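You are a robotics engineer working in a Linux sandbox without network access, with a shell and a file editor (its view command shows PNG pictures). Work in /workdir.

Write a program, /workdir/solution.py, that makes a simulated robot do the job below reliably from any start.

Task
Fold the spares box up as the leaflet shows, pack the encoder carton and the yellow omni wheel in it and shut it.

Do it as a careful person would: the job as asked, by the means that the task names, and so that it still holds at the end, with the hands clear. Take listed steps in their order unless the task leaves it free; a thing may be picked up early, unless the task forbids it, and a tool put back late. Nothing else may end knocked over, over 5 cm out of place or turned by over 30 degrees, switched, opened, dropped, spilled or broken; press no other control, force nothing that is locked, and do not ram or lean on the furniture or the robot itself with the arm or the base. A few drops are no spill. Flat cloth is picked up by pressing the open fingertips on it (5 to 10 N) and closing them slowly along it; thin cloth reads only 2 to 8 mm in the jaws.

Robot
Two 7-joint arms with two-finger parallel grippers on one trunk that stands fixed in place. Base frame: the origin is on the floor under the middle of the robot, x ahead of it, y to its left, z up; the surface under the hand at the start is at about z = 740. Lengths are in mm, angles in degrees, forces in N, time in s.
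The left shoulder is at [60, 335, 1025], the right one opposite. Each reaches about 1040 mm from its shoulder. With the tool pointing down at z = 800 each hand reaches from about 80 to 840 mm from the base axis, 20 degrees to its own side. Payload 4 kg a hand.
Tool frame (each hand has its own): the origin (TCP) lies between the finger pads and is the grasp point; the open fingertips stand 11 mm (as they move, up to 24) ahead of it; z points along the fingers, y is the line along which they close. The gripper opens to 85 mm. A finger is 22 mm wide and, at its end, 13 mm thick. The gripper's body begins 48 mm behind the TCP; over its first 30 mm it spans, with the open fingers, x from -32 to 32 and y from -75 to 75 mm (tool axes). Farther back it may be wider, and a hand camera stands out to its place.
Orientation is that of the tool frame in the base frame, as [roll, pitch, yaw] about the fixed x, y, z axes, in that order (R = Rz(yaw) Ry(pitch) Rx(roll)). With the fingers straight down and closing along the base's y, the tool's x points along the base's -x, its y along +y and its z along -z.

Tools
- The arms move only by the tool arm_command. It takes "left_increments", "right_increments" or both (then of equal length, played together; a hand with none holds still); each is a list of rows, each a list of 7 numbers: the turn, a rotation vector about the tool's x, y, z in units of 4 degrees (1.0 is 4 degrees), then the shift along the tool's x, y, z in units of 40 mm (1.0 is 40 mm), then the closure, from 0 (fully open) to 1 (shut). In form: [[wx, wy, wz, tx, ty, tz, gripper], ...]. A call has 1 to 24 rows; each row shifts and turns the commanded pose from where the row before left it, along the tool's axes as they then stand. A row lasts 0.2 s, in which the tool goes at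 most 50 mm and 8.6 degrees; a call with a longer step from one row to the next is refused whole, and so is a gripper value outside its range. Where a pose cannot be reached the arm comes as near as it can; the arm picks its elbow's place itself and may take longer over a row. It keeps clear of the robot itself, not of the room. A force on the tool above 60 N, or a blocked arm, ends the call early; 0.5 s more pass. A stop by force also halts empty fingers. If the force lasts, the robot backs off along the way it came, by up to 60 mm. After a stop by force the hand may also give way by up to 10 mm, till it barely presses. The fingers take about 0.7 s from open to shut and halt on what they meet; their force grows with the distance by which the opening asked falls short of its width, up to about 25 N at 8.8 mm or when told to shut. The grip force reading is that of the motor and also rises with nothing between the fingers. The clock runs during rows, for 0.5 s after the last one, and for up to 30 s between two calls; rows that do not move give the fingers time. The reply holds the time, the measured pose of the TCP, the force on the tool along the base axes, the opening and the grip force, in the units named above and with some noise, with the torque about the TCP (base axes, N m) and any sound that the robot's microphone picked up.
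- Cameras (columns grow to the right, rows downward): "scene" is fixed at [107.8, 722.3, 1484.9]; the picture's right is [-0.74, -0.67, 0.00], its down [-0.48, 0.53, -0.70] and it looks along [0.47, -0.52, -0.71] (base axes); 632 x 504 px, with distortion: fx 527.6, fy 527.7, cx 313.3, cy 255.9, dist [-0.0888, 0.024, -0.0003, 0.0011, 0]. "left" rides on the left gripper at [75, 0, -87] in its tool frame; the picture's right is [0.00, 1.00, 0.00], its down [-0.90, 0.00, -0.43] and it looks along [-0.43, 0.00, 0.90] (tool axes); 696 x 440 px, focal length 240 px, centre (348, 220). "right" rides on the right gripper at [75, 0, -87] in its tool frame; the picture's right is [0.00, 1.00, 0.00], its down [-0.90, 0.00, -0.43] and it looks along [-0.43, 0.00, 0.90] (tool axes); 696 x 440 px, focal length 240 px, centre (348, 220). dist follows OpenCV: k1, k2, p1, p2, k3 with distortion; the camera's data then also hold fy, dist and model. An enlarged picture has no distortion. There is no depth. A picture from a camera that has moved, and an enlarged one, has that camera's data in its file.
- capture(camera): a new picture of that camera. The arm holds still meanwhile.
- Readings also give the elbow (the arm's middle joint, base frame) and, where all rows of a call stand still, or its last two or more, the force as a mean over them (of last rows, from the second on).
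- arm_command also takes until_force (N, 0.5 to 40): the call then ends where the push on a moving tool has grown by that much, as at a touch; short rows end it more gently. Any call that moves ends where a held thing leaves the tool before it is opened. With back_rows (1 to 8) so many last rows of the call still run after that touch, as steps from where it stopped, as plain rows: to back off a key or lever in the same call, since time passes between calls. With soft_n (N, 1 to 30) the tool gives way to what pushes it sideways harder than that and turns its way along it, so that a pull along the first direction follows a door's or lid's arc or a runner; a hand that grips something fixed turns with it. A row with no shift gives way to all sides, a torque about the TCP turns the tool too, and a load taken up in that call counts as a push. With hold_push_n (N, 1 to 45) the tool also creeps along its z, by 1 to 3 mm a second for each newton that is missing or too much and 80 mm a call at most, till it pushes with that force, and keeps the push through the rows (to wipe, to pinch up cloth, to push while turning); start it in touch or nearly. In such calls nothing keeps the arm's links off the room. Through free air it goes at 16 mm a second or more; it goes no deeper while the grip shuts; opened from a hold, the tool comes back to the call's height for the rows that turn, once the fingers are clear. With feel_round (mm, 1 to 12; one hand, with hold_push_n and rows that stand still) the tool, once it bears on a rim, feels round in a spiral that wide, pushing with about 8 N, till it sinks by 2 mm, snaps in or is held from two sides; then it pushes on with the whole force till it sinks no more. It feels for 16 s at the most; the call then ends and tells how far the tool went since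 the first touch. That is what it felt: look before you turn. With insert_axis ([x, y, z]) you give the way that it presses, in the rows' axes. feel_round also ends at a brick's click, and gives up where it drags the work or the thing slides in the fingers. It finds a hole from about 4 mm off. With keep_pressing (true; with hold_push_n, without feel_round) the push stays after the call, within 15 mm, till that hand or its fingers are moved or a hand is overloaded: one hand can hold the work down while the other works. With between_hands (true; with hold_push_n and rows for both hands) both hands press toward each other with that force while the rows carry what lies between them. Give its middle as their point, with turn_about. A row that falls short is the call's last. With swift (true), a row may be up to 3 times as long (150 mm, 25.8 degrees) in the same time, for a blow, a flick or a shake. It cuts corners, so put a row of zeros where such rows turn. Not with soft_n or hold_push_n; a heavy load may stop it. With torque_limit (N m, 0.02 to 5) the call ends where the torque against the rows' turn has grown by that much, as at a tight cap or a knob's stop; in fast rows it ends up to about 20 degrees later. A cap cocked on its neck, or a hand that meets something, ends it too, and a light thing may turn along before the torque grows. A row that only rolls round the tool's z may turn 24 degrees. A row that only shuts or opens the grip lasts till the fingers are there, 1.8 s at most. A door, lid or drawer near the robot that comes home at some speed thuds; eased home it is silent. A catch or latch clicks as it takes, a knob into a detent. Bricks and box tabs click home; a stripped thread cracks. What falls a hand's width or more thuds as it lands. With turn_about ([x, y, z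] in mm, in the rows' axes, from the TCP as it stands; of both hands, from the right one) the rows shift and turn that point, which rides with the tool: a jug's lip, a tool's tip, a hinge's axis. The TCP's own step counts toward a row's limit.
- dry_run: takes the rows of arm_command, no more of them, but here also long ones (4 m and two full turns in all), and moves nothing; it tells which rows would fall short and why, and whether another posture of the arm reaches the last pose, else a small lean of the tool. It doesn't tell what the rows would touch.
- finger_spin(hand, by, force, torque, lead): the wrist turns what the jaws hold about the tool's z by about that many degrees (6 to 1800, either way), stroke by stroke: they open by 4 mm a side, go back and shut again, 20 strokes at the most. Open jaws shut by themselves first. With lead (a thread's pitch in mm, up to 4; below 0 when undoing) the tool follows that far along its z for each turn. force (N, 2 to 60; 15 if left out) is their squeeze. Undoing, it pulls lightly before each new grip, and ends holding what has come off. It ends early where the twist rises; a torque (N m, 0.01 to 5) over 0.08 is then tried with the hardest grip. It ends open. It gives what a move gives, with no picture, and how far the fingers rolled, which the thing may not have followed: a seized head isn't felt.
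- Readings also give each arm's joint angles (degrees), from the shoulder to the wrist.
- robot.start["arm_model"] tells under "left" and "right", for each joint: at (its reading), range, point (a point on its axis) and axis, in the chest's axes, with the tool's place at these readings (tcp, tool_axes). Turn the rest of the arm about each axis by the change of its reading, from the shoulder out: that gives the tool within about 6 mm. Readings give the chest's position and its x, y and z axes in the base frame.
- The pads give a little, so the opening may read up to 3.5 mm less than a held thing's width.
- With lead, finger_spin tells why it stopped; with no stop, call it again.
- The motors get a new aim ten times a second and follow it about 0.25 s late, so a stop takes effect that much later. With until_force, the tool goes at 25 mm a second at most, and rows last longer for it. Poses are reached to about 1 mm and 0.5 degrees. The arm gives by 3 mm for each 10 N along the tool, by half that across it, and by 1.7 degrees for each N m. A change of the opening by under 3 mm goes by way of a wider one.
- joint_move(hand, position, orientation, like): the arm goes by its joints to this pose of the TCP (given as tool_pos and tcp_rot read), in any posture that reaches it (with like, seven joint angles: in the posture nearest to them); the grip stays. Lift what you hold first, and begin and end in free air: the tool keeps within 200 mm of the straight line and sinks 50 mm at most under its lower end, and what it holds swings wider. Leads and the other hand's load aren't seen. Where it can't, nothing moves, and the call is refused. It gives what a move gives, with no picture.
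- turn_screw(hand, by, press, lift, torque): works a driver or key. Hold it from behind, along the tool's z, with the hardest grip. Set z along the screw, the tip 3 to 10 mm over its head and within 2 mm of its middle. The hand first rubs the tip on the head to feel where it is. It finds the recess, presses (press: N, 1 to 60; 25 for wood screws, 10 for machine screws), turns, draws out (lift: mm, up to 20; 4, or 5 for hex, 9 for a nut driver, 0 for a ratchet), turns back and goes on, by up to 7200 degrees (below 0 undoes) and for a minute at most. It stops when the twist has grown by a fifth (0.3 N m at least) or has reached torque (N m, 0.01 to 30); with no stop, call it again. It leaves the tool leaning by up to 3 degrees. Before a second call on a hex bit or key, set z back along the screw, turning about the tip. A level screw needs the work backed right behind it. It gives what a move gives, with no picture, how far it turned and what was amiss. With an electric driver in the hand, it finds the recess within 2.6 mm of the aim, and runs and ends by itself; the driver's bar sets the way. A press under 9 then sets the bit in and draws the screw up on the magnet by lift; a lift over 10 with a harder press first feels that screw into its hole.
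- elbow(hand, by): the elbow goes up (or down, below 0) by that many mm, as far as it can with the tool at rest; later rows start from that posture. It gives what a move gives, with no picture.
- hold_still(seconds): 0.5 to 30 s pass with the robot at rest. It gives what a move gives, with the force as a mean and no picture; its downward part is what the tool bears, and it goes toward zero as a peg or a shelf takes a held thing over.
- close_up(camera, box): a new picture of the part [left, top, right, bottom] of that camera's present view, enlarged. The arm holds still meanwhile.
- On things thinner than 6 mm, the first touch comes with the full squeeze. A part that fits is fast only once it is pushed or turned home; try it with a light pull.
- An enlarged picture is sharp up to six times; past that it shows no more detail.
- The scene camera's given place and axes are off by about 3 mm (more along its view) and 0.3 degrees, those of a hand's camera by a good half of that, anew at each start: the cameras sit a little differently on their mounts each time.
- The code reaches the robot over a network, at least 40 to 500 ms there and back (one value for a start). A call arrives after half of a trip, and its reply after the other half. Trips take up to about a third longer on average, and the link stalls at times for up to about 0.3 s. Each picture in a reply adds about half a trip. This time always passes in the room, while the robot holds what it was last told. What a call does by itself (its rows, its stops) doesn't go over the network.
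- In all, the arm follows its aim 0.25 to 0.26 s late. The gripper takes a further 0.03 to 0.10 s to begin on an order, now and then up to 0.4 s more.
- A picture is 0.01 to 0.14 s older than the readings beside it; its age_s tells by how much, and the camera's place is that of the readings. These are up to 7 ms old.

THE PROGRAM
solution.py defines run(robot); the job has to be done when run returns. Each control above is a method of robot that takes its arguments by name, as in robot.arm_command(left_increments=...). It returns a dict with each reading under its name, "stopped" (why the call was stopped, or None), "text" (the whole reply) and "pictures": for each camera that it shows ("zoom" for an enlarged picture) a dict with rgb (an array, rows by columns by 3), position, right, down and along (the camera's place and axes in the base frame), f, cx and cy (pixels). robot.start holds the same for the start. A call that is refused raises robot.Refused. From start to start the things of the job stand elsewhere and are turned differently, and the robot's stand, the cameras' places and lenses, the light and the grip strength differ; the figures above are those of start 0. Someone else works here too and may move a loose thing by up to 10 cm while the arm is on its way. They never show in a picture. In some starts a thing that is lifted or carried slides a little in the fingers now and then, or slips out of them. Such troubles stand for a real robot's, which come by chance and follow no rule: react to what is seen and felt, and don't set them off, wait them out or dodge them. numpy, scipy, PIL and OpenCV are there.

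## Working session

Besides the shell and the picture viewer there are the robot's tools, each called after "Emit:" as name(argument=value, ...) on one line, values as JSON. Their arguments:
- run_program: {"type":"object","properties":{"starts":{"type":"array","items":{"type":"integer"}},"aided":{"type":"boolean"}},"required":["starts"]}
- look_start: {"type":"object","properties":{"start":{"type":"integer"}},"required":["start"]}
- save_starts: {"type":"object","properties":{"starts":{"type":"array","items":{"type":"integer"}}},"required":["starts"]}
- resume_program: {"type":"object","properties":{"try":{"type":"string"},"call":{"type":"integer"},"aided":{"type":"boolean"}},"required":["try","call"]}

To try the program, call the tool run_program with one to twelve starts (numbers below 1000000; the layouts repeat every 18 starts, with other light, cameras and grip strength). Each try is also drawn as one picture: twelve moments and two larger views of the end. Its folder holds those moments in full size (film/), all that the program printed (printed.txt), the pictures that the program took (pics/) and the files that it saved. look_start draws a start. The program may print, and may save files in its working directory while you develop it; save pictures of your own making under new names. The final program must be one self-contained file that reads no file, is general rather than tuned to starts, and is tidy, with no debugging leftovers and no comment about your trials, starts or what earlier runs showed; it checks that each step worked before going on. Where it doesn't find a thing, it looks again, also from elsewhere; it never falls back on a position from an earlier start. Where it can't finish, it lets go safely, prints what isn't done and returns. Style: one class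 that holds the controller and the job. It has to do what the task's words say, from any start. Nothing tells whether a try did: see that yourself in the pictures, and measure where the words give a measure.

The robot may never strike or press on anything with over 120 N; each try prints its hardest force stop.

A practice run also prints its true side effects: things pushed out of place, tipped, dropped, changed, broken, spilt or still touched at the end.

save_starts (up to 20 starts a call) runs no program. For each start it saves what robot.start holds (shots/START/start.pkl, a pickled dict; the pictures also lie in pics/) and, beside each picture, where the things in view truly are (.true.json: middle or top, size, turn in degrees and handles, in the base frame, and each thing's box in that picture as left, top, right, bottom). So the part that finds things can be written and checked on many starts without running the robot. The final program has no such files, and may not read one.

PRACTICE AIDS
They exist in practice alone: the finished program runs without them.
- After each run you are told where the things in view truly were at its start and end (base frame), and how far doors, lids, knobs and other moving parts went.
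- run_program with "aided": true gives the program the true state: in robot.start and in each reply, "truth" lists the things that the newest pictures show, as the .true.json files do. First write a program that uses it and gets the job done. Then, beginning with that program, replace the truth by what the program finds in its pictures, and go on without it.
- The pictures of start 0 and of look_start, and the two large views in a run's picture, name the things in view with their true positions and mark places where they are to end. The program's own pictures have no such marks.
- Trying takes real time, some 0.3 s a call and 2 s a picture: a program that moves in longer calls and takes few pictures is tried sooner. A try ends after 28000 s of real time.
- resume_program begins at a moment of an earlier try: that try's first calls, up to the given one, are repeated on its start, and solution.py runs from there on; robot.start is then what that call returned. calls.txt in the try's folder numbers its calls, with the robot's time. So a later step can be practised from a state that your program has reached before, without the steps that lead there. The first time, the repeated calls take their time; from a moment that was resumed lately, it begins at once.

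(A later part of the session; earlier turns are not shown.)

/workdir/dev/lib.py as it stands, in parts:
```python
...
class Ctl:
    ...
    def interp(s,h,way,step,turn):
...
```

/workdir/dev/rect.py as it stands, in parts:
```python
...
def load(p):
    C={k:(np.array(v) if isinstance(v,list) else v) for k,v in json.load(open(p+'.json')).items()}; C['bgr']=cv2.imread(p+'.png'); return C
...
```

View /workdir/tmp/m.png

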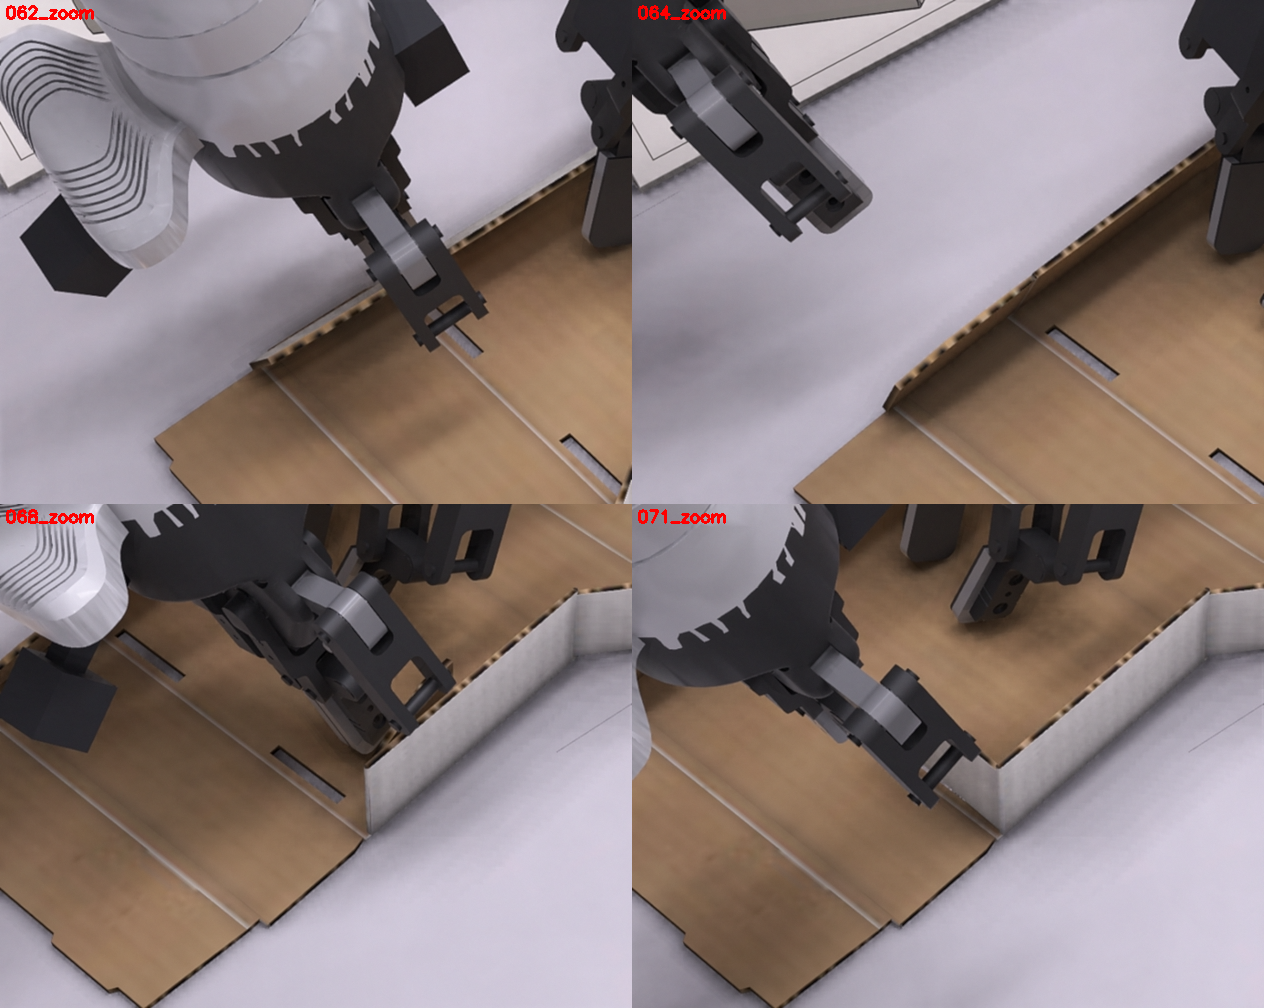

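```bash
cd /workdir; ls; ls dev; cat dev/lib.py; cat dev/steps.py; cat dev/e7.py
```

```text
dev
pics
runs
shots
solution.py
start0
tmp
e1.py
e2.py
e3.py
e4.py
e5.py
e6.py
e7.py
lib.py
mont.py
rect.py
show.sh
steps.py
import numpy as np, json, time, cv2
from scipy.spatial.transform import Rotation as Rot
np.set_printoptions(precision=1, suppress=True, linewidth=200)
LOG=open('log.txt','w')
def log(*a): print(*a,file=LOG,flush=True)
def cs(a): return np.array([np.cos(np.radians(a)),np.sin(np.radians(a))])
def unit(v):
    v=np.asarray(v,float); return v/np.linalg.norm(v)
def frame(z, x):
    z=unit(z); x=np.asarray(x,float); x=unit(x-z*(x@z)); return np.column_stack([x,np.cross(z,x),z])
def tipz(w): return 11+np.sqrt(57.15**2-(w/2-5.2)**2)-np.sqrt(57.15**2-(42.6-5.2)**2)
AZ0={'left':-37.,'right':37.}; SIDE={'left':1,'right':-1}
def split(R,h):
    z=R[:,2]; ax=np.cross([0,0,-1],z); n=np.linalg.norm(ax)
    sw=ax/n*np.degrees(np.arctan2(n,-z[2])) if n>1e-9 else np.zeros(3)
    x=Rot.from_rotvec(-sw,degrees=True).apply(R[:,0])
    az=np.degrees(np.arctan2(x[1],x[0]))
    return np.array([sw[0],sw[1],(az-AZ0[h]+180)%360-180+AZ0[h]])
def join(v):
    return Rot.from_rotvec([v[0],v[1],0],degrees=True).as_matrix()@frame([0,0,-1],[*cs(v[2]),0])
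STAY=(None,None,None)
class Short(Exception): pass
class Ctl:
    def __init__(s, robot):
        s.r=robot; s.last=dict(robot.start); s.cmd={}; s.w={}; s.T={}; s.scene=robot.start.get('pictures',{}).get('scene')
        s.take(robot.start)
        for h in ('left','right'):
            s.sync(h); w=s.last[h+'_width']; s.w[h]=0. if w<2 else 85. if w>83 else w
    def sync(s,h): s.cmd[h]=s.pose(h)
    def take(s,r):
        s.last.update(r)
        for t in r.get('truth',[]) or []:
            t['t']=s.last.get('time'); s.T[t['name'].replace('spares box ','')]=t
        return r
    def pose(s,h):
        return np.array(s.last[h+'_tool_pos'],float), Rot.from_euler('xyz',s.last[h+'_tcp_rot'],degrees=True).as_matrix()
    def rows(s,h,poses):
        p,R=s.cmd[h]; out=[]
        for q,Q,w in poses:
            out.append([*(Rot.from_matrix(R.T@Q).as_rotvec(degrees=True)/4),*(R.T@(q-p)/40),np.clip(1-w/85.,0,1)]); p,R=q,Q
        return [[float(x) for x in r] for r in out]
    def interp(s,h,way,step,turn):
        p,R=s.cmd[h]; w=s.w[h]; out=[]
        for q,Q,v in way:
            q=p if q is None else np.asarray(q,float); Q=R if Q is None else Q
            if v is not None: w=v
            a,b=split(R,h),split(Q,h); rv=np.array([np.linalg.norm((b-a)[:2]),abs(b-a)[2]*1.05])
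            n=int(max(1,np.ceil(np.linalg.norm(q-p)/step-1e-6),np.ceil(np.linalg.norm(rv)/turn-1e-6)))
            for i in range(1,n+1): out.append((p+(q-p)*i/n,join(a+(b-a)*i/n),w))
            p,R=q,Q
        return out
    def go(s,ways,step=40,turn=8,**kw):
        P={h:s.interp(h,w,step,turn) for h,w in ways.items()}
        n=max(len(v) for v in P.values())
        for h in P: P[h]+= [P[h][-1]]*(n-len(P[h]))
        for i in range(0,n,24):
            r=s.take(s.r.arm_command(**{h+'_increments':s.rows(h,P[h][i:i+24]) for h in P},**kw))
            for h in P:
                q,Q,w=P[h][i:i+24][-1]; s.cmd[h]=(q,Q); s.w[h]=w
            extra=[l for l in r['text'].split('\n') if not l.startswith(('left_','right_','time','chest','left joints','right joints'))]
            if extra: log('   !!',r['time'],[e[:200] for e in extra])
            if 'out of reach' in r['text']: raise Short()
            if r['stopped']:
                for h in P: s.sync(h)
                break
        return r
    def ready(s,h,y=300,z=950,cam=-90):
        k=SIDE[h]; R=frame([0,0,-1],[*cs(-k*cam),0]); j1=np.degrees(np.arctan2(335-y,390))
        s.take(s.r.joint_move(hand=h,position=[450,k*y,z],orientation=list(Rot.from_matrix(R).as_euler('xyz',degrees=True)),like=[j1,28,0,90,0,62,cam-j1]))
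        s.sync(h)
    def angles(s):
        ab=lambda k:''.join(w[0] for w in k.split()).upper()
        b=s.T['spares box']
        log('    >>',s.last['time'],' '.join(f"{ab(k)}={v['now']:.0f}"+('' if v['t']==s.last['time'] else '?') for k,v in sorted(s.T.items()) if 'now' in v and abs(v['now'])>.6), b['centre'], b['yaw'], b['tilt'])

class Box:
    """u points away from the robot, v to the lid"""
    def __init__(s,x,y,yaw,z=740.):
        s.o=np.array([x,y,z],float); u=np.array([*cs(yaw),0]); v=np.array([*cs(yaw+90),0]); s.yaw=yaw
        s.flip=1 if u[0]>0 else -1
        s.R=np.column_stack([u*s.flip,v,[0,0,1]])
        s.F,s.L=('right','left') if v[1]>0 else ('left','right')
    def p(s,v): return s.o+s.R@np.array(v,float)
    def inv(s,p): return s.R.T@(np.asarray(p,float)-s.o)
    def ori(s,cam,lean=(0,0)):
        l=s.R@[lean[0],lean[1],0]
        return Rot.from_rotvec([-l[1],l[0],0],degrees=True).as_matrix()@frame([0,0,-1],s.R@[*cs(cam),0])
    def hand(s,at,cam,lean=(0,0),w=0,pad=None,x=0,out=0):
        """pose whose tip point lies at `at`; pad: azimuth of the finger whose inner edge is meant"""
        R=s.ori(cam,lean); y=0 if pad is None else np.sign(R[:,1]@s.R@[*cs(pad),0])*(w/2+out)
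        return (s.p(at)-R@[x,y,tipz(w)],R,w)
    def name(s,su): return 'right' if su*s.flip>0 else 'left'

def truth_box(c):
    b=c.T['spares box']
    return Box(b['centre'][0],b['centre'][1],b['yaw'])
def tip(c,B,h,pad=None,x=0):
    p,R=c.pose(h); w=c.last[h+'_width']; y=0 if pad is None else np.sign(R[:,1]@B.R@[*cs(pad),0])*w/2
    return B.inv(p+R@[x,y,tipz(w)])
def force(c,B,h): return B.R.T@c.last[h+'_mean force']
def look(c,B,at=(0,0,20),half=75):
    if c.scene is None: c.scene=c.take(c.r.capture(camera='scene'))['pictures']['scene']
    C=c.scene; d=B.p(at)-C['position']; z=d@C['along']
    u=C['cx']+C['f']*(d@C['right'])/z; v=C['cy']+C['f']*(d@C['down'])/z
    h=half/z*C['f']
    c.take(c.r.close_up(camera='scene',box=[int(max(0,u-h*1.25)),int(max(0,v-h)),int(min(631,u+h*1.25)),int(min(503,v+h))]))
    c.angles()
class Job:
    def __init__(s,robot):
        s.c=Ctl(robot)
        if 'spares box' not in s.c.T or s.c.scene is None: s.c.scene=s.c.take(robot.capture(camera='scene'))['pictures']['scene']
        s.B=truth_box(s.c); s.F,s.L=s.B.F,s.B.L
    def go(s,h,way,**k):
        r=s.c.go({h:way},**k)
        if r['stopped'] and 'left the tool' in r['stopped']: r=s.c.go({h:way[-3:]},**k)
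        return r
    def look(s,at=(0,0,20),half=90,upd=True):
        look(s.c,s.B,at,half)
        if upd: s.B=truth_box(s.c)
    def state(s,h,tag='',pad=None): log(tag,force(s.c,s.B,h),tip(s.c,s.B,h,pad),s.c.last[h+'_width'])
    def rise(s,h,z=130):
        p,R=s.c.cmd[h]; s.go(h,[(np.array([p[0],p[1],740+z]),R,None)]); s.c.sync(h)
    def hold(s,h,u,v,w=44,lean=28,push=30):
        k=1 if h==s.L else -1
        H=lambda z:s.B.hand((u,v,z),90*k,(0,k*lean),w,x=11)
        s.go(h,[H(90),H(10)])
        z=3-push/2.4
        for i in range(4):
            s.go(h,[H(z)]*3,step=8); f=force(s.c,s.B,h)[2]
            if f>push-4: break
            z-=(push-f)/2.2
        s.state(h,'hold')
    def drag(s,h,x,y,yaw,push=14):
        k=1 if h==s.L else -1
        B0=s.B; n=int(max(abs((yaw-B0.yaw+180)%360-180)/5,np.hypot(x-B0.o[0],y-B0.o[1])/15,1))+1
        H=lambda B,z:B.hand((0,20,z),90*k,(0,0),85)
        s.go(h,[H(B0,90),H(B0,10)]); z=3-push/2.4
        s.go(h,[H(B0,z)]*3,step=8); s.state(h,'drag')
        Bs=[Box(*(B0.o[:2]+(np.array([x,y])-B0.o[:2])*t),B0.yaw+((yaw-B0.yaw+180)%360-180)*t) for t in np.linspace(0,1,n+1)[1:]]
        s.go(h,[H(B,z) for B in Bs]+[STAY]*2); s.B=Bs[-1]; s.state(h,'dragged')
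        s.go(h,[H(s.B,90)]); s.look()
    def catch(s,h,H,az,length,cam,over=15):
        """breaks the crease of the panel whose hinge is at H and that points along azimuth az"""
        d=cs(az); H=np.array(H,float)
        def P(x,z,w=85,lean=4.5): return s.B.hand((*(H+d*x),z),cam,d*lean,w,az)
        def arc(th,o): return P((length-o)*cs(th)[0],(length-o*.5)*cs(th)[1])
        for attempt in range(3):
            s.go(h,[P(length+9,90),P(length+9,6)])
            s.go(h,[P(length+x,-3.5) for x in (9,7,2,-3,-8,-over+2,-over,-over)]+[arc(t,over) for t in (2,6,11,17,24,32,40,40,40)]); s.state(h,'  38',az)
            if force(s.c,s.B,h)[:2]@d>2: break
            log('  slipped'); s.look((*H,20)); s.go(h,[P(length+9,60)])
        t=tip(s.c,s.B,h,az); x=(t[:2]-H)@d; shift=x-np.sqrt(length**2-(t[2]-1.5)**2)
        log('  shift',shift); s.B.o+=s.B.R@[*(d*shift),0]
        s.go(h,[P(length*cs(34)[0]-4,length*cs(34)[1]),P(length*cs(25)[0]+3,length*cs(25)[1]),P(length+8,12),P(length+8,3,45,12)])
        return P
    def side(s,su,top=163,wait=15):
        h=s.F; az=90-90*su
        P=s.catch(h,(su*81.5,-35),az,47,-90)
        def A(a,r=37,w=45): return P(1.5*cs(a)[1]-2.5*(a>90)+r*cs(a)[0],1.5+r*cs(a)[1],w,12)
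        s.go(h,[P(47,2,45,12),P(41,2,45,12)]+[A(a) for a in (6,14,24,36)])
        s.go(h,[A(a) for a in (50,65,80,95)]+[A(a) for a in np.linspace(108,top,5)]+[STAY]*wait,step=12); s.state(h,'top',az)
        s.look((su*70,0,20),upd=False)
        s.go(h,[A(a) for a in (145,128,110,90,70)]+[P(20,70,45,12)],step=15)
        s.look((su*70,0,20))
    def ear(s,su,sv,top=152,r=42,wait=8):
        h=s.L if sv>0 else s.F
        def A(a,back=0,z=None):
            c_,s_=cs(a); m=np.array([su*c_,sv*s_]); d=np.array([-su*s_,sv*c_])
            q=np.array([su*83,sv*53.3])+d*r+m*(1.5+11+back)
            return s.B.hand((*q,np.interp(a,[0,40,90,150],[5,10,14,8]) if z is None else z),90*sv,m*np.interp(a,[20,80],[23,15])+[0,sv*5],0)
        s.go(h,[A(0,40,z=80),A(0,40)])
        s.go(h,[A(a) for a in range(0,91,18)]+[A(a) for a in np.linspace(108,top,4)]+[STAY]*wait,step=20); s.state(h,'eartop')
        s.go(h,[A(a) for a in (125,100,75,60)]+[A(60,z=80)],step=25)
        s.look((su*60,sv*50,20))
    def square(s,su):
        h=s.F
        def P(x,z): return s.B.hand((su*x,-15,z),-90,(su*8,0),0)
        s.go(h,[P(120,80),P(120,28),P(100,28),P(94,28),P(90,28),STAY,STAY],step=30); s.state(h,'square')
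        s.go(h,[P(96,28),P(110,30),P(110,80)],step=30); s.look((su*70,0,20))
    @staticmethod
    def chain(a,bc,r):
        """point on the outer face of the inner wall"""
        d=lambda t:cs(t)*[-1,1]
        return np.array([-56.5,1.5])+47*d(a)+7*d(a+.62*bc)+r*d(a+bc)+1.5*d(a+bc-90)
    def front(s):
        h=s.F
        s.catch(h,(0,-106),-90,50.5,0)
        def P(y,z,w=45,lean=12): return s.B.hand((0,y,z),0,(0,-lean),w,-90)
        def A(a,bc,w=45,r=33):
            if a+bc<78: return P(*(s.chain(a,bc,46)+9*cs(78)*[1,-1]+[1.5,0]),w)
            return P(*s.chain(a,bc,r),w)
        def C(a,bc,lean,r=33,push=0):
            n=cs(a+bc-90)*[-1,1]; pts=np.array([(0,0),(-6.5,0),(6.5,0),(-13,7),(13,7)])@np.array([cs(lean),cs(lean+90)])
            return P(*(s.chain(a,bc,r)-n*((pts@n).min()+push)),0,lean)
        def stop(tag,way,**k): s.go(h,way+[STAY]*2,step=10); s.state(h,tag,-90); s.look((0,-60,35),70,upd=False)
        s.look((0,-90,40))
        stop('A95',[P(-158,2),P(-151,2),A(0,16),A(1,25),A(2,35),A(3,48),A(3,60),A(4,72),A(5,82,r=36),A(6,92,30,35)])
        stop('B160',[A(a,96,22,32) for a in (16,28,40,52,64,75,82)])
        stop('T185',[C(84,100,10),C(85,110,6)])
        stop('T210',[C(86,121,3),C(86,130,0)])
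        if abs(force(s.c,s.B,h)[2])>20: return
        stop('T240',[C(87,143,-3),C(87,155,-5)])
        stop('T260',[C(87,166,-6),C(88,172,-6)])
        stop('T270',[C(90,180,-6),C(90,180,-6,push=4)])
        s.go(h,[C(90,180,-6,push=-8),P(-25,80,0,0)],step=20); s.look((0,-50,30))
def run(robot):
    j=Job(robot); c=j.c
    j.ear(1,-1); j.ear(-1,-1)
    j.rise(j.F,100); j.rise(j.L,100)
    j.hold(j.F,0,-100,push=15)
    j.ear(1,1,top=158); j.ear(-1,1,top=158)
    j.rise(j.F,100); j.rise(j.L,100)
    j.hold(j.L,0,51,w=0,lean=43)
    j.square(1); j.square(-1)
    j.front()
```

```bash
cd /workdir; cat dev/e6.py; cat dev/show.sh; cat dev/mont.py; ls start0/pics; ls shots/0 shots/0/pics; ls -d */ tries/* 2>/dev/null | tail -40
```

```text
def run(robot):
    j=Job(robot); c=j.c
    j.B=truth_box(c)
    j.hold(j.L,15,26)
    j.side(-1)
    j.rise(j.F); j.rise(j.L,60)
    j.hold(j.L,-15,26)
    j.side(1,top=158,wait=40)
    j.rise(j.F); j.rise(j.L,60)
    j.hold(j.L,0,48,push=15)
    j.ear(1,-1); j.ear(-1,-1)
    j.rise(j.F,100); j.rise(j.L,100)
    j.hold(j.F,0,-100,push=15)
    j.ear(1,1,top=158); j.ear(-1,1,top=158)
    j.rise(j.F,100); j.rise(j.L,100)
    j.hold(j.L,0,51,w=0,lean=43)
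    j.front()
d=$(ls -d runs/* | tail -1); date; cut -c1-260 $d/log.txt | tail -n ${1:-80}; tail -5 $d/printed.txt | cut -c1-300
import sys,glob,cv2,numpy as np
# usage: mont.py run pattern cols [scale] [first] [last]
d=sys.argv[1]
if d=='last': d=sorted(glob.glob('runs/*'))[-1]
elif not d.startswith('runs'): d=glob.glob(f'runs/{int(d):03d}_*')[0]
f=sorted(glob.glob(f'{d}/{sys.argv[2]}.png')); cols=int(sys.argv[3]); sc=float(sys.argv[4]) if len(sys.argv)>4 else 1
if len(sys.argv)>5: f=f[int(sys.argv[5]):(int(sys.argv[6]) if len(sys.argv)>6 else None)]
ims=[]
for x in f:
    im=cv2.imread(x); im=cv2.resize(im,None,fx=sc,fy=sc,interpolation=cv2.INTER_AREA)
    cv2.putText(im,x.split('/')[-1][:-4],(5,18),0,.55,(0,0,255),2); ims.append(im)
H=max(i.shape[0] for i in ims);W=max(i.shape[1] for i in ims)
rows=(len(ims)+cols-1)//cols; g=np.zeros((H*rows,W*cols,3),np.uint8)
for k,i in enumerate(ims): g[k//cols*H:k//cols*H+i.shape[0],k%cols*W:k%cols*W+i.shape[1]]=i
cv2.imwrite('tmp/m.png',g); print(d,len(ims),g.shape)
000_left.json
000_left.png
000_right.json
000_right.png
000_scene.json
000_scene.png
shots/0:
pics
start.pkl

shots/0/pics:
000_left.json
000_left.png
000_left.true.json
000_right.json
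000_right.png
000_right.true.json
000_scene.json
000_scene.png
000_scene.true.json
dev/
pics/
runs/
shots/
start0/
tmp/
```

View /workdir/start0/pics/000_scene.png

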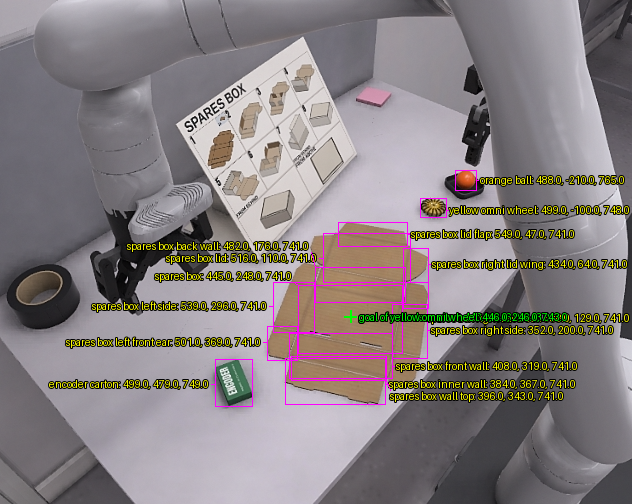

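```bash
cd /workdir; cat shots/15/pics/000_scene.true.json | python3 -c "
import json,sys
d=json.load(sys.stdin)
for t in (d if isinstance(d,list) else d.get('things',d)): print(t)
" | cut -c1-400; ls runs
```

```text
{'name': 'spares box', 'centre': [464.0, -99.0, 741.0], 'size': [163.0, 113.0, 3.0], 'yaw': 180.0, 'tilt': 0, 'foot_top_z': [740.0, 743.0], 'box': [214, 246, 293, 308]}
{'name': 'encoder carton', 'centre': [416.0, 211.0, 749.0], 'size': [66.0, 40.0, 18.0], 'yaw': 123.0, 'tilt': 0, 'foot_top_z': [740.0, 758.0], 'box': [125, 342, 161, 378]}
{'name': 'spares box inside', 'top': [464.0, -101.0, 743.0], 'size': [136.0, 76.0], 'yaw': 180.0}
{'name': 'yellow omni wheel', 'centre': [292.0, -497.0, 748.0], 'size': [56.0, 56.0, 16.0], 'yaw': 161.0, 'tilt': 0, 'foot_top_z': [740.0, 756.0], 'box': [406, 227, 424, 244]}
{'name': 'spares box left front ear', 'centre': [569.0, -17.0, 741.0], 'handles': [[560.0, 6.0, 741.0]], 'moves': 'turns', 'axis': [1.0, 0.0, 0.0], 'pivot': [570.0, -46.0, 741.0], 'now': -0.0, 'shut_open': [90.0, 0.0], 'box': [188, 256, 215, 278]}
{'name': 'spares box inner wall', 'centre': [464.0, 34.0, 741.0], 'handles': [[464.0, 50.0, 741.0]], 'moves': 'turns', 'axis': [1.0, 0.0, 0.0], 'pivot': [464.0, 11.0, 741.0], 'now': 0.0, 'shut_open': [90.0, 0.0], 'box': [180, 278, 232, 330]}
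{'name': 'spares box wall top', 'centre': [464.0, 8.0, 741.0], 'moves': 'turns', 'axis': [1.0, 0.0, 0.0], 'pivot': [464.0, 4.0, 741.0], 'now': -0.0, 'shut_open': [90.0, 0.0], 'box': [196, 277, 235, 320]}
{'name': 'spares box front wall', 'centre': [464.0, -19.0, 741.0], 'moves': 'turns', 'axis': [1.0, 0.0, 0.0], 'pivot': [464.0, -43.0, 741.0], 'now': -0.0, 'shut_open': [90.0, 0.0], 'box': [197, 267, 253, 320]}
{'name': 'spares box left side', 'centre': [569.0, -99.0, 741.0], 'moves': 'turns', 'axis': [0.0, -1.0, 0.0], 'pivot': [546.0, -99.0, 741.0], 'now': -0.0, 'shut_open': [90.0, 0.0], 'box': [206, 236, 251, 266]}
{'name': 'leaflet', 'centre': [787.0, -97.0, 873.0], 'size': [420.0, 193.0, 265.0], 'yaw': -88.0, 'tilt': 0, 'foot_top_z': [740.0, 1005.0], 'box': [70, 89, 266, 265]}
{'name': 'spares box right front ear', 'centre': [359.0, -17.0, 741.0], 'handles': [[364.0, 6.0, 741.0]], 'moves': 'turns', 'axis': [1.0, 0.0, 0.0], 'pivot': [358.0, -46.0, 741.0], 'now': -0.0, 'shut_open': [90.0, 0.0], 'box': [233, 308, 266, 332]}
{'name': 'spares box left back ear', 'centre': [569.0, -179.0, 741.0], 'handles': [[559.0, -199.0, 741.0]], 'moves': 'turns', 'axis': [-1.0, 0.0, 0.0], 'pivot': [570.0, -153.0, 741.0], 'now': 0.0, 'shut_open': [90.0, 0.0], 'box': [242, 229, 268, 246]}
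{'name': 'spares box right side', 'centre': [359.0, -99.0, 741.0], 'moves': 'turns', 'axis': [0.0, 1.0, 0.0], 'pivot': [383.0, -99.0, 741.0], 'now': -0.0, 'shut_open': [90.0, 0.0], 'box': [254, 284, 304, 321]}
{'name': 'spares box back wall', 'centre': [464.0, -179.0, 741.0], 'moves': 'turns', 'axis': [-1.0, 0.0, 0.0], 'pivot': [464.0, -156.0, 741.0], 'now': -0.0, 'shut_open': [90.0, 0.0], 'box': [253, 237, 308, 283]}
{'name': 'orange ball', 'centre': [456.0, -405.0, 765.0], 'size': [43.0, 43.0, 43.0], 'yaw': 106.0, 'tilt': 0, 'foot_top_z': [744.0, 787.0], 'box': [340, 206, 356, 222]}
{'name': 'spares box right back ear', 'centre': [359.0, -179.0, 741.0], 'handles': [[363.0, -199.0, 741.0]], 'moves': 'turns', 'axis': [-1.0, 0.0, 0.0], 'pivot': [358.0, -152.0, 741.0], 'now': 0.0, 'shut_open': [90.0, 0.0], 'box': [293, 273, 318, 295]}
002_start6
003_start4
004_start4
005_start4
006_start4
007_start4
008_start4
009_start4
010_start4
011_start4
012_start4
013_start4
014_start15
015_start15
016_start15
017_start15
018_start15
019_start15
020_start15
021_start15
022_start15
023_start15
024_start15
025_start15
```

```bash
cd /workdir; python3 - <<'E'
s=open('dev/steps.py').read()
s=s.replace("m*np.interp(a,[20,80],[23,15])+[0,sv*5],0)","m*(15 if z is None else 10)+[0,sv*5],0)")
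s=s.replace("np.interp(a,[0,40,90,150],[5,10,14,8])","np.interp(a,[0,40,90,150],[7,11,16,8])")
open('dev/steps.py','w').write(s)
E
cat dev/lib.py dev/steps.py dev/e7.py > solution.py
```

```text
(no output)
```

Emit:
resume_program(try="023_start15", call=42, aided=true)

```text
start 15: the program ran to its end; ended at 187 s after 53 calls; force stops 1, the hardest at 60 N; side effects: pk box is still touched; picture: runs/026_start15/film.png
truly, at the start (base frame, mm): spares box middle [464.0, -99.0, 741.0], turned 180.0 degrees; encoder carton middle [416.0, 211.0, 749.0], turned 123.0 degrees; spares box inside top [464.0, -101.0, 743.0], turned 180.0 degrees; yellow omni wheel middle [292.0, -497.0, 748.0], turned 161.0 degrees; spares box left front ear middle [569.0, -17.0, 741.0], turned to -0.0 degrees (shut 90.0, open 0.0); spares box inner wall middle [464.0, 34.0, 741.0], turned to 0.0 degrees (shut 90.0, open 0.0); spares box wall top middle [464.0, 8.0, 741.0], turned to -0.0 degrees (shut 90.0, open 0.0); spares box front wall middle [464.0, -19.0, 741.0], turned to -0.0 degrees (shut 90.0, open 0.0); spares box left side middle [569.0, -99.0, 741.0], turned to -0.0 degrees (shut 90.0, open 0.0); leaflet middle [787.0, -97.0, 873.0], turned -88.0 degrees; spares box right front ear middle [359.0, -17.0, 741.0], turned to -0.0 degrees (shut 90.0, open 0.0); spares box left back ear middle [569.0, -179.0, 741.0], turned to 0.0 degrees (shut 90.0, open 0.0); spares box right side middle [359.0, -99.0, 741.0], turned to -0.0 degrees (shut 90.0, open 0.0); spares box back wall middle [464.0, -179.0, 741.0], turned to -0.0 degrees (shut 90.0, open 0.0); orange ball middle [456.0, -405.0, 765.0], turned 106.0 degrees; spares box right back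 ear middle [359.0, -179.0, 741.0], turned to 0.0 degrees (shut 90.0, open 0.0)
truly, at the end (base frame, mm): spares box middle [491.0, -72.0, 741.0], turned -169.0 degrees; encoder carton middle [416.0, 211.0, 749.0], turned 123.0 degrees; spares box inside top [491.0, -74.0, 743.0], turned -169.0 degrees; yellow omni wheel middle [292.0, -497.0, 748.0], turned 161.0 degrees; spares box back wall middle [506.0, -151.0, 741.0], turned to 0.3 degrees (shut 90.0, open 0.0); spares box left back ear middle [557.0, -116.0, 767.0], turned to 86.3 degrees (shut 90.0, open 0.0); spares box right back ear middle [446.0, -137.0, 766.0], turned to 85.4 degrees (shut 90.0, open 0.0); spares box inner wall middle [478.0, -3.0, 799.0], turned to 40.1 degrees (shut 90.0, open 0.0); spares box wall top middle [475.0, 14.0, 780.0], turned to 48.4 degrees (shut 90.0, open 0.0); spares box lid middle [520.0, -225.0, 742.0], turned to -0.1 degrees (shut 90.0, open 0.0); spares box front wall middle [478.0, -1.0, 759.0], turned to 48.3 degrees (shut 90.0, open 0.0); spares box right front ear middle [428.0, -27.0, 767.0], turned to 84.3 degrees (shut 90.0, open 0.0); spares box left front ear middle [534.0, -6.0, 767.0], turned to 82.8 degrees (shut 90.0, open 0.0); spares box left side middle [573.0, -57.0, 765.0], turned to 85.1 degrees (shut 90.0, open 0.0); spares box right side middle [410.0, -87.0, 765.0], turned to 86.8 degrees (shut 90.0, open 0.0); spares box left lid wing middle [612.0, -210.0, 742.0], turned to 0.0 degrees (shut 90.0, open 0.0)
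truly, parts that move: spares box left front ear turns from 90 (shut) to 0 (open) degrees: -0 at the start, -14.1 to 111.3 on the way, 82.8 at the end; spares box inner wall turns from 90 (shut) to 0 (open) degrees: 0 at the start, 0 to 76.2 on the way, 40.1 at the end; spares box wall top turns from 90 (shut) to 0 (open) degrees: -0 at the start, -0 to 87 on the way, 48.4 at the end; spares box front wall turns from 90 (shut) to 0 (open) degrees: -0 at the start, -0.2 to 88.5 on the way, 48.3 at the end; spares box left side turns from 90 (shut) to 0 (open) degrees: -0 at the start, -0 to 92.2 on the way, 85.1 at the end; spares box right front ear turns from 90 (shut) to 0 (open) degrees: -0 at the start, -36.4 to 110.5 on the way, 84.3 at the end; spares box left back ear turns from 90 (shut) to 0 (open) degrees: 0 at the start, -14.2 to 158.2 on the way, 86.3 at the end; spares box right side turns from 90 (shut) to 0 (open) degrees: -0 at the start, -0 to 92.1 on the way, 86.8 at the end
```

```bash
cd /workdir; sh dev/show.sh 70; python3 dev/mont.py last 'pics/*zoom' 4 0.6
```

```text
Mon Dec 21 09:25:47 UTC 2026
   !! 96.4 ['stops so far: 1, the hardest at 60 N', 'stopped in row 12 (right hand): the force on the tool passed its limit at 60 N (the readings are from after the stop); the commanded pose is now the measured one']
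eartop [-0.4 -0.2  0.3] [ 52.2 -44.5  18.8] 0.1
   !! 98.6 ['stops so far: 1, the hardest at 60 N']
    >> 98.6 IW=1 LBE=-14 LFE=38 LS=87 RBE=-36 RFE=-36 RS=88 WT=1 [471.0, -45.0, 741.0] 179.0 0
   !! 102.1 ['stops so far: 1, the hardest at 60 N']
   !! 106.8 ['stops so far: 1, the hardest at 60 N']
eartop [ 0.3 -1.   0.3] [-53.1 -21.7   7. ] 0.1
   !! 109.7 ['stops so far: 1, the hardest at 60 N']
    >> 109.7 IW=1 LBE=-14 LFE=38 LS=87 RBE=-36 RFE=55 RS=85 WT=1 [490.0, -72.0, 741.0] -170.0 0
   !! 110.9 ['stops so far: 1, the hardest at 60 N']
   !! 112.5 ['stops so far: 1, the hardest at 60 N']
   !! 114.4 ['stops so far: 1, the hardest at 60 N']
   !! 116.0 ['stops so far: 1, the hardest at 60 N']
   !! 117.3 ['stops so far: 1, the hardest at 60 N']
hold [-0.8 -2.2 14.2] [  1.  -90.5   7.2] 45.3
   !! 119.6 ['stops so far: 1, the hardest at 60 N']
   !! 124.2 ['stops so far: 1, the hardest at 60 N']
eartop [-0.3  0.4 -0. ] [56.  19.1  7.8] 0.0
   !! 126.5 ['stops so far: 1, the hardest at 60 N']
    >> 126.5 IW=1 LBE=86 LFE=38 LS=71 RBE=-36 RFE=52 RS=85 WT=1 [490.0, -72.0, 742.0] -170.0 0
   !! 129.1 ['stops so far: 1, the hardest at 60 N']
   !! 133.7 ['stops so far: 1, the hardest at 60 N']
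eartop [ 0.4 -0.1  0.3] [-54.8  19.9   7.9] 0.0
   !! 136.8 ['stops so far: 1, the hardest at 60 N']
    >> 136.8 IW=1 LBE=86 LFE=38 LS=71 RBE=85 RFE=52 RS=72 WT=1 [490.0, -72.0, 742.0] -170.0 0
   !! 138.6 ['stops so far: 1, the hardest at 60 N']
   !! 140.3 ['stops so far: 1, the hardest at 60 N']
   !! 142.3 ['stops so far: 1, the hardest at 60 N']
   !! 144.0 ['stops so far: 1, the hardest at 60 N']
   !! 145.3 ['stops so far: 1, the hardest at 60 N']
hold [-5.6  4.2 31.4] [ 0.6 43.1  9. ] 0.0
   !! 148.9 ['stops so far: 1, the hardest at 60 N']
square [ 4.6  0.7 -1.3] [ 92.1 -14.7  28.5] 0.0
   !! 150.4 ['stops so far: 1, the hardest at 60 N']
    >> 150.4 IW=1? LBE=86 LFE=38 LS=88 RBE=85 RFE=52 RS=72 WT=1? [490.0, -72.0, 741.0] -170.0 0
   !! 154.6 ['stops so far: 1, the hardest at 60 N']
square [-2.4 -1.1  0.7] [-92.4 -14.8  29.2] 0.0
   !! 156.1 ['stops so far: 1, the hardest at 60 N']
    >> 156.1 IW=1? LBE=86 LFE=38 LS=88 RBE=85 RFE=52 RS=90 WT=1? [490.0, -71.0, 741.0] -170.0 0
   !! 160.2 ['stops so far: 1, the hardest at 60 N']
   !! 164.4 ['stops so far: 1, the hardest at 60 N']
  38 [ -1.3 -12.8   6.6] [  -0.8 -140.8   30.9] 85.5
  shift -6.291787790728662
   !! 165.9 ['stops so far: 1, the hardest at 60 N']
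    >> 165.9 IW=7 LBE=86 LFE=38 LS=88 RBE=85 RFE=52 RS=90 WT=3 [491.0, -73.0, 741.0] -170.0 0
   !! 170.9 ['stops so far: 1, the hardest at 60 N']
A95 [ 1.2 -3.1  0.3] [   0.8 -104.4   48.3] 30.9
    >> 170.9 FW=12 IW=26 LBE=86 LFE=38 LS=78 RBE=85 RFE=53 RS=84 WT=55 [491.0, -73.0, 741.0] -170.0 0
   !! 174.8 ['stops so far: 1, the hardest at 60 N']
B160 [ 0.6 -1.   5.2] [  1.2 -23.5  60.5] 22.0
    >> 174.8 FW=85 IW=22 LBE=86 LFE=111 LS=75 RBE=85 RFE=110 RS=76 WT=59 [491.0, -73.0, 741.0] -170.0 0
   !! 176.6 ['stops so far: 1, the hardest at 60 N']
T185 [1.9 0.4 4. ] [  1.9 -19.   51.7] 0.1
    >> 176.6 FW=82 IW=26 LBE=86 LFE=89 LS=85 RBE=85 RFE=89 RS=85 WT=72 [491.0, -73.0, 741.0] -170.0 0
   !! 178.5 ['stops so far: 1, the hardest at 60 N']
T210 [1.3 3.2 5.5] [  1.5 -18.7  41.8] 0.1
    >> 178.5 FW=84 IW=31 LBE=86 LFE=89 LS=88 RBE=85 RFE=89 RS=88 WT=81 [491.0, -73.0, 741.0] -170.0 0
   !! 180.4 ['stops so far: 1, the hardest at 60 N']
T240 [1.2 4.4 4. ] [  1.2 -24.2  28.4] 0.1
    >> 180.4 FW=86 IW=62 LBE=86 LFE=89 LS=90 RBE=85 RFE=89 RS=90 WT=78 [491.0, -73.0, 741.0] -170.0 0
   !! 182.3 ['stops so far: 1, the hardest at 60 N']
T260 [1.9 3.8 2.7] [  0.9 -28.7  21.2] 0.1
    >> 182.3 FW=88 IW=72 LBE=86 LFE=90 LS=90 RBE=85 RFE=90 RS=90 WT=85 [491.0, -73.0, 741.0] -170.0 0
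   !! 184.2 ['stops so far: 1, the hardest at 60 N']
T270 [2.  8.6 4.7] [  0.6 -31.5  19.9] 0.1
    >> 184.2 FW=88 IW=76 LBE=86 LFE=90 LS=90 RBE=85 RFE=90 RS=90 WT=87 [491.0, -72.0, 741.0] -169.0 0
   !! 186.2 ['stops so far: 1, the hardest at 60 N']
    >> 186.2 FW=48 IW=40 LBE=86 LFE=83 LS=85 RBE=85 RFE=84 RS=87 WT=48 [491.0, -72.0, 741.0] -169.0 0
runs/026_start15 15 (1208, 1516, 3)
```

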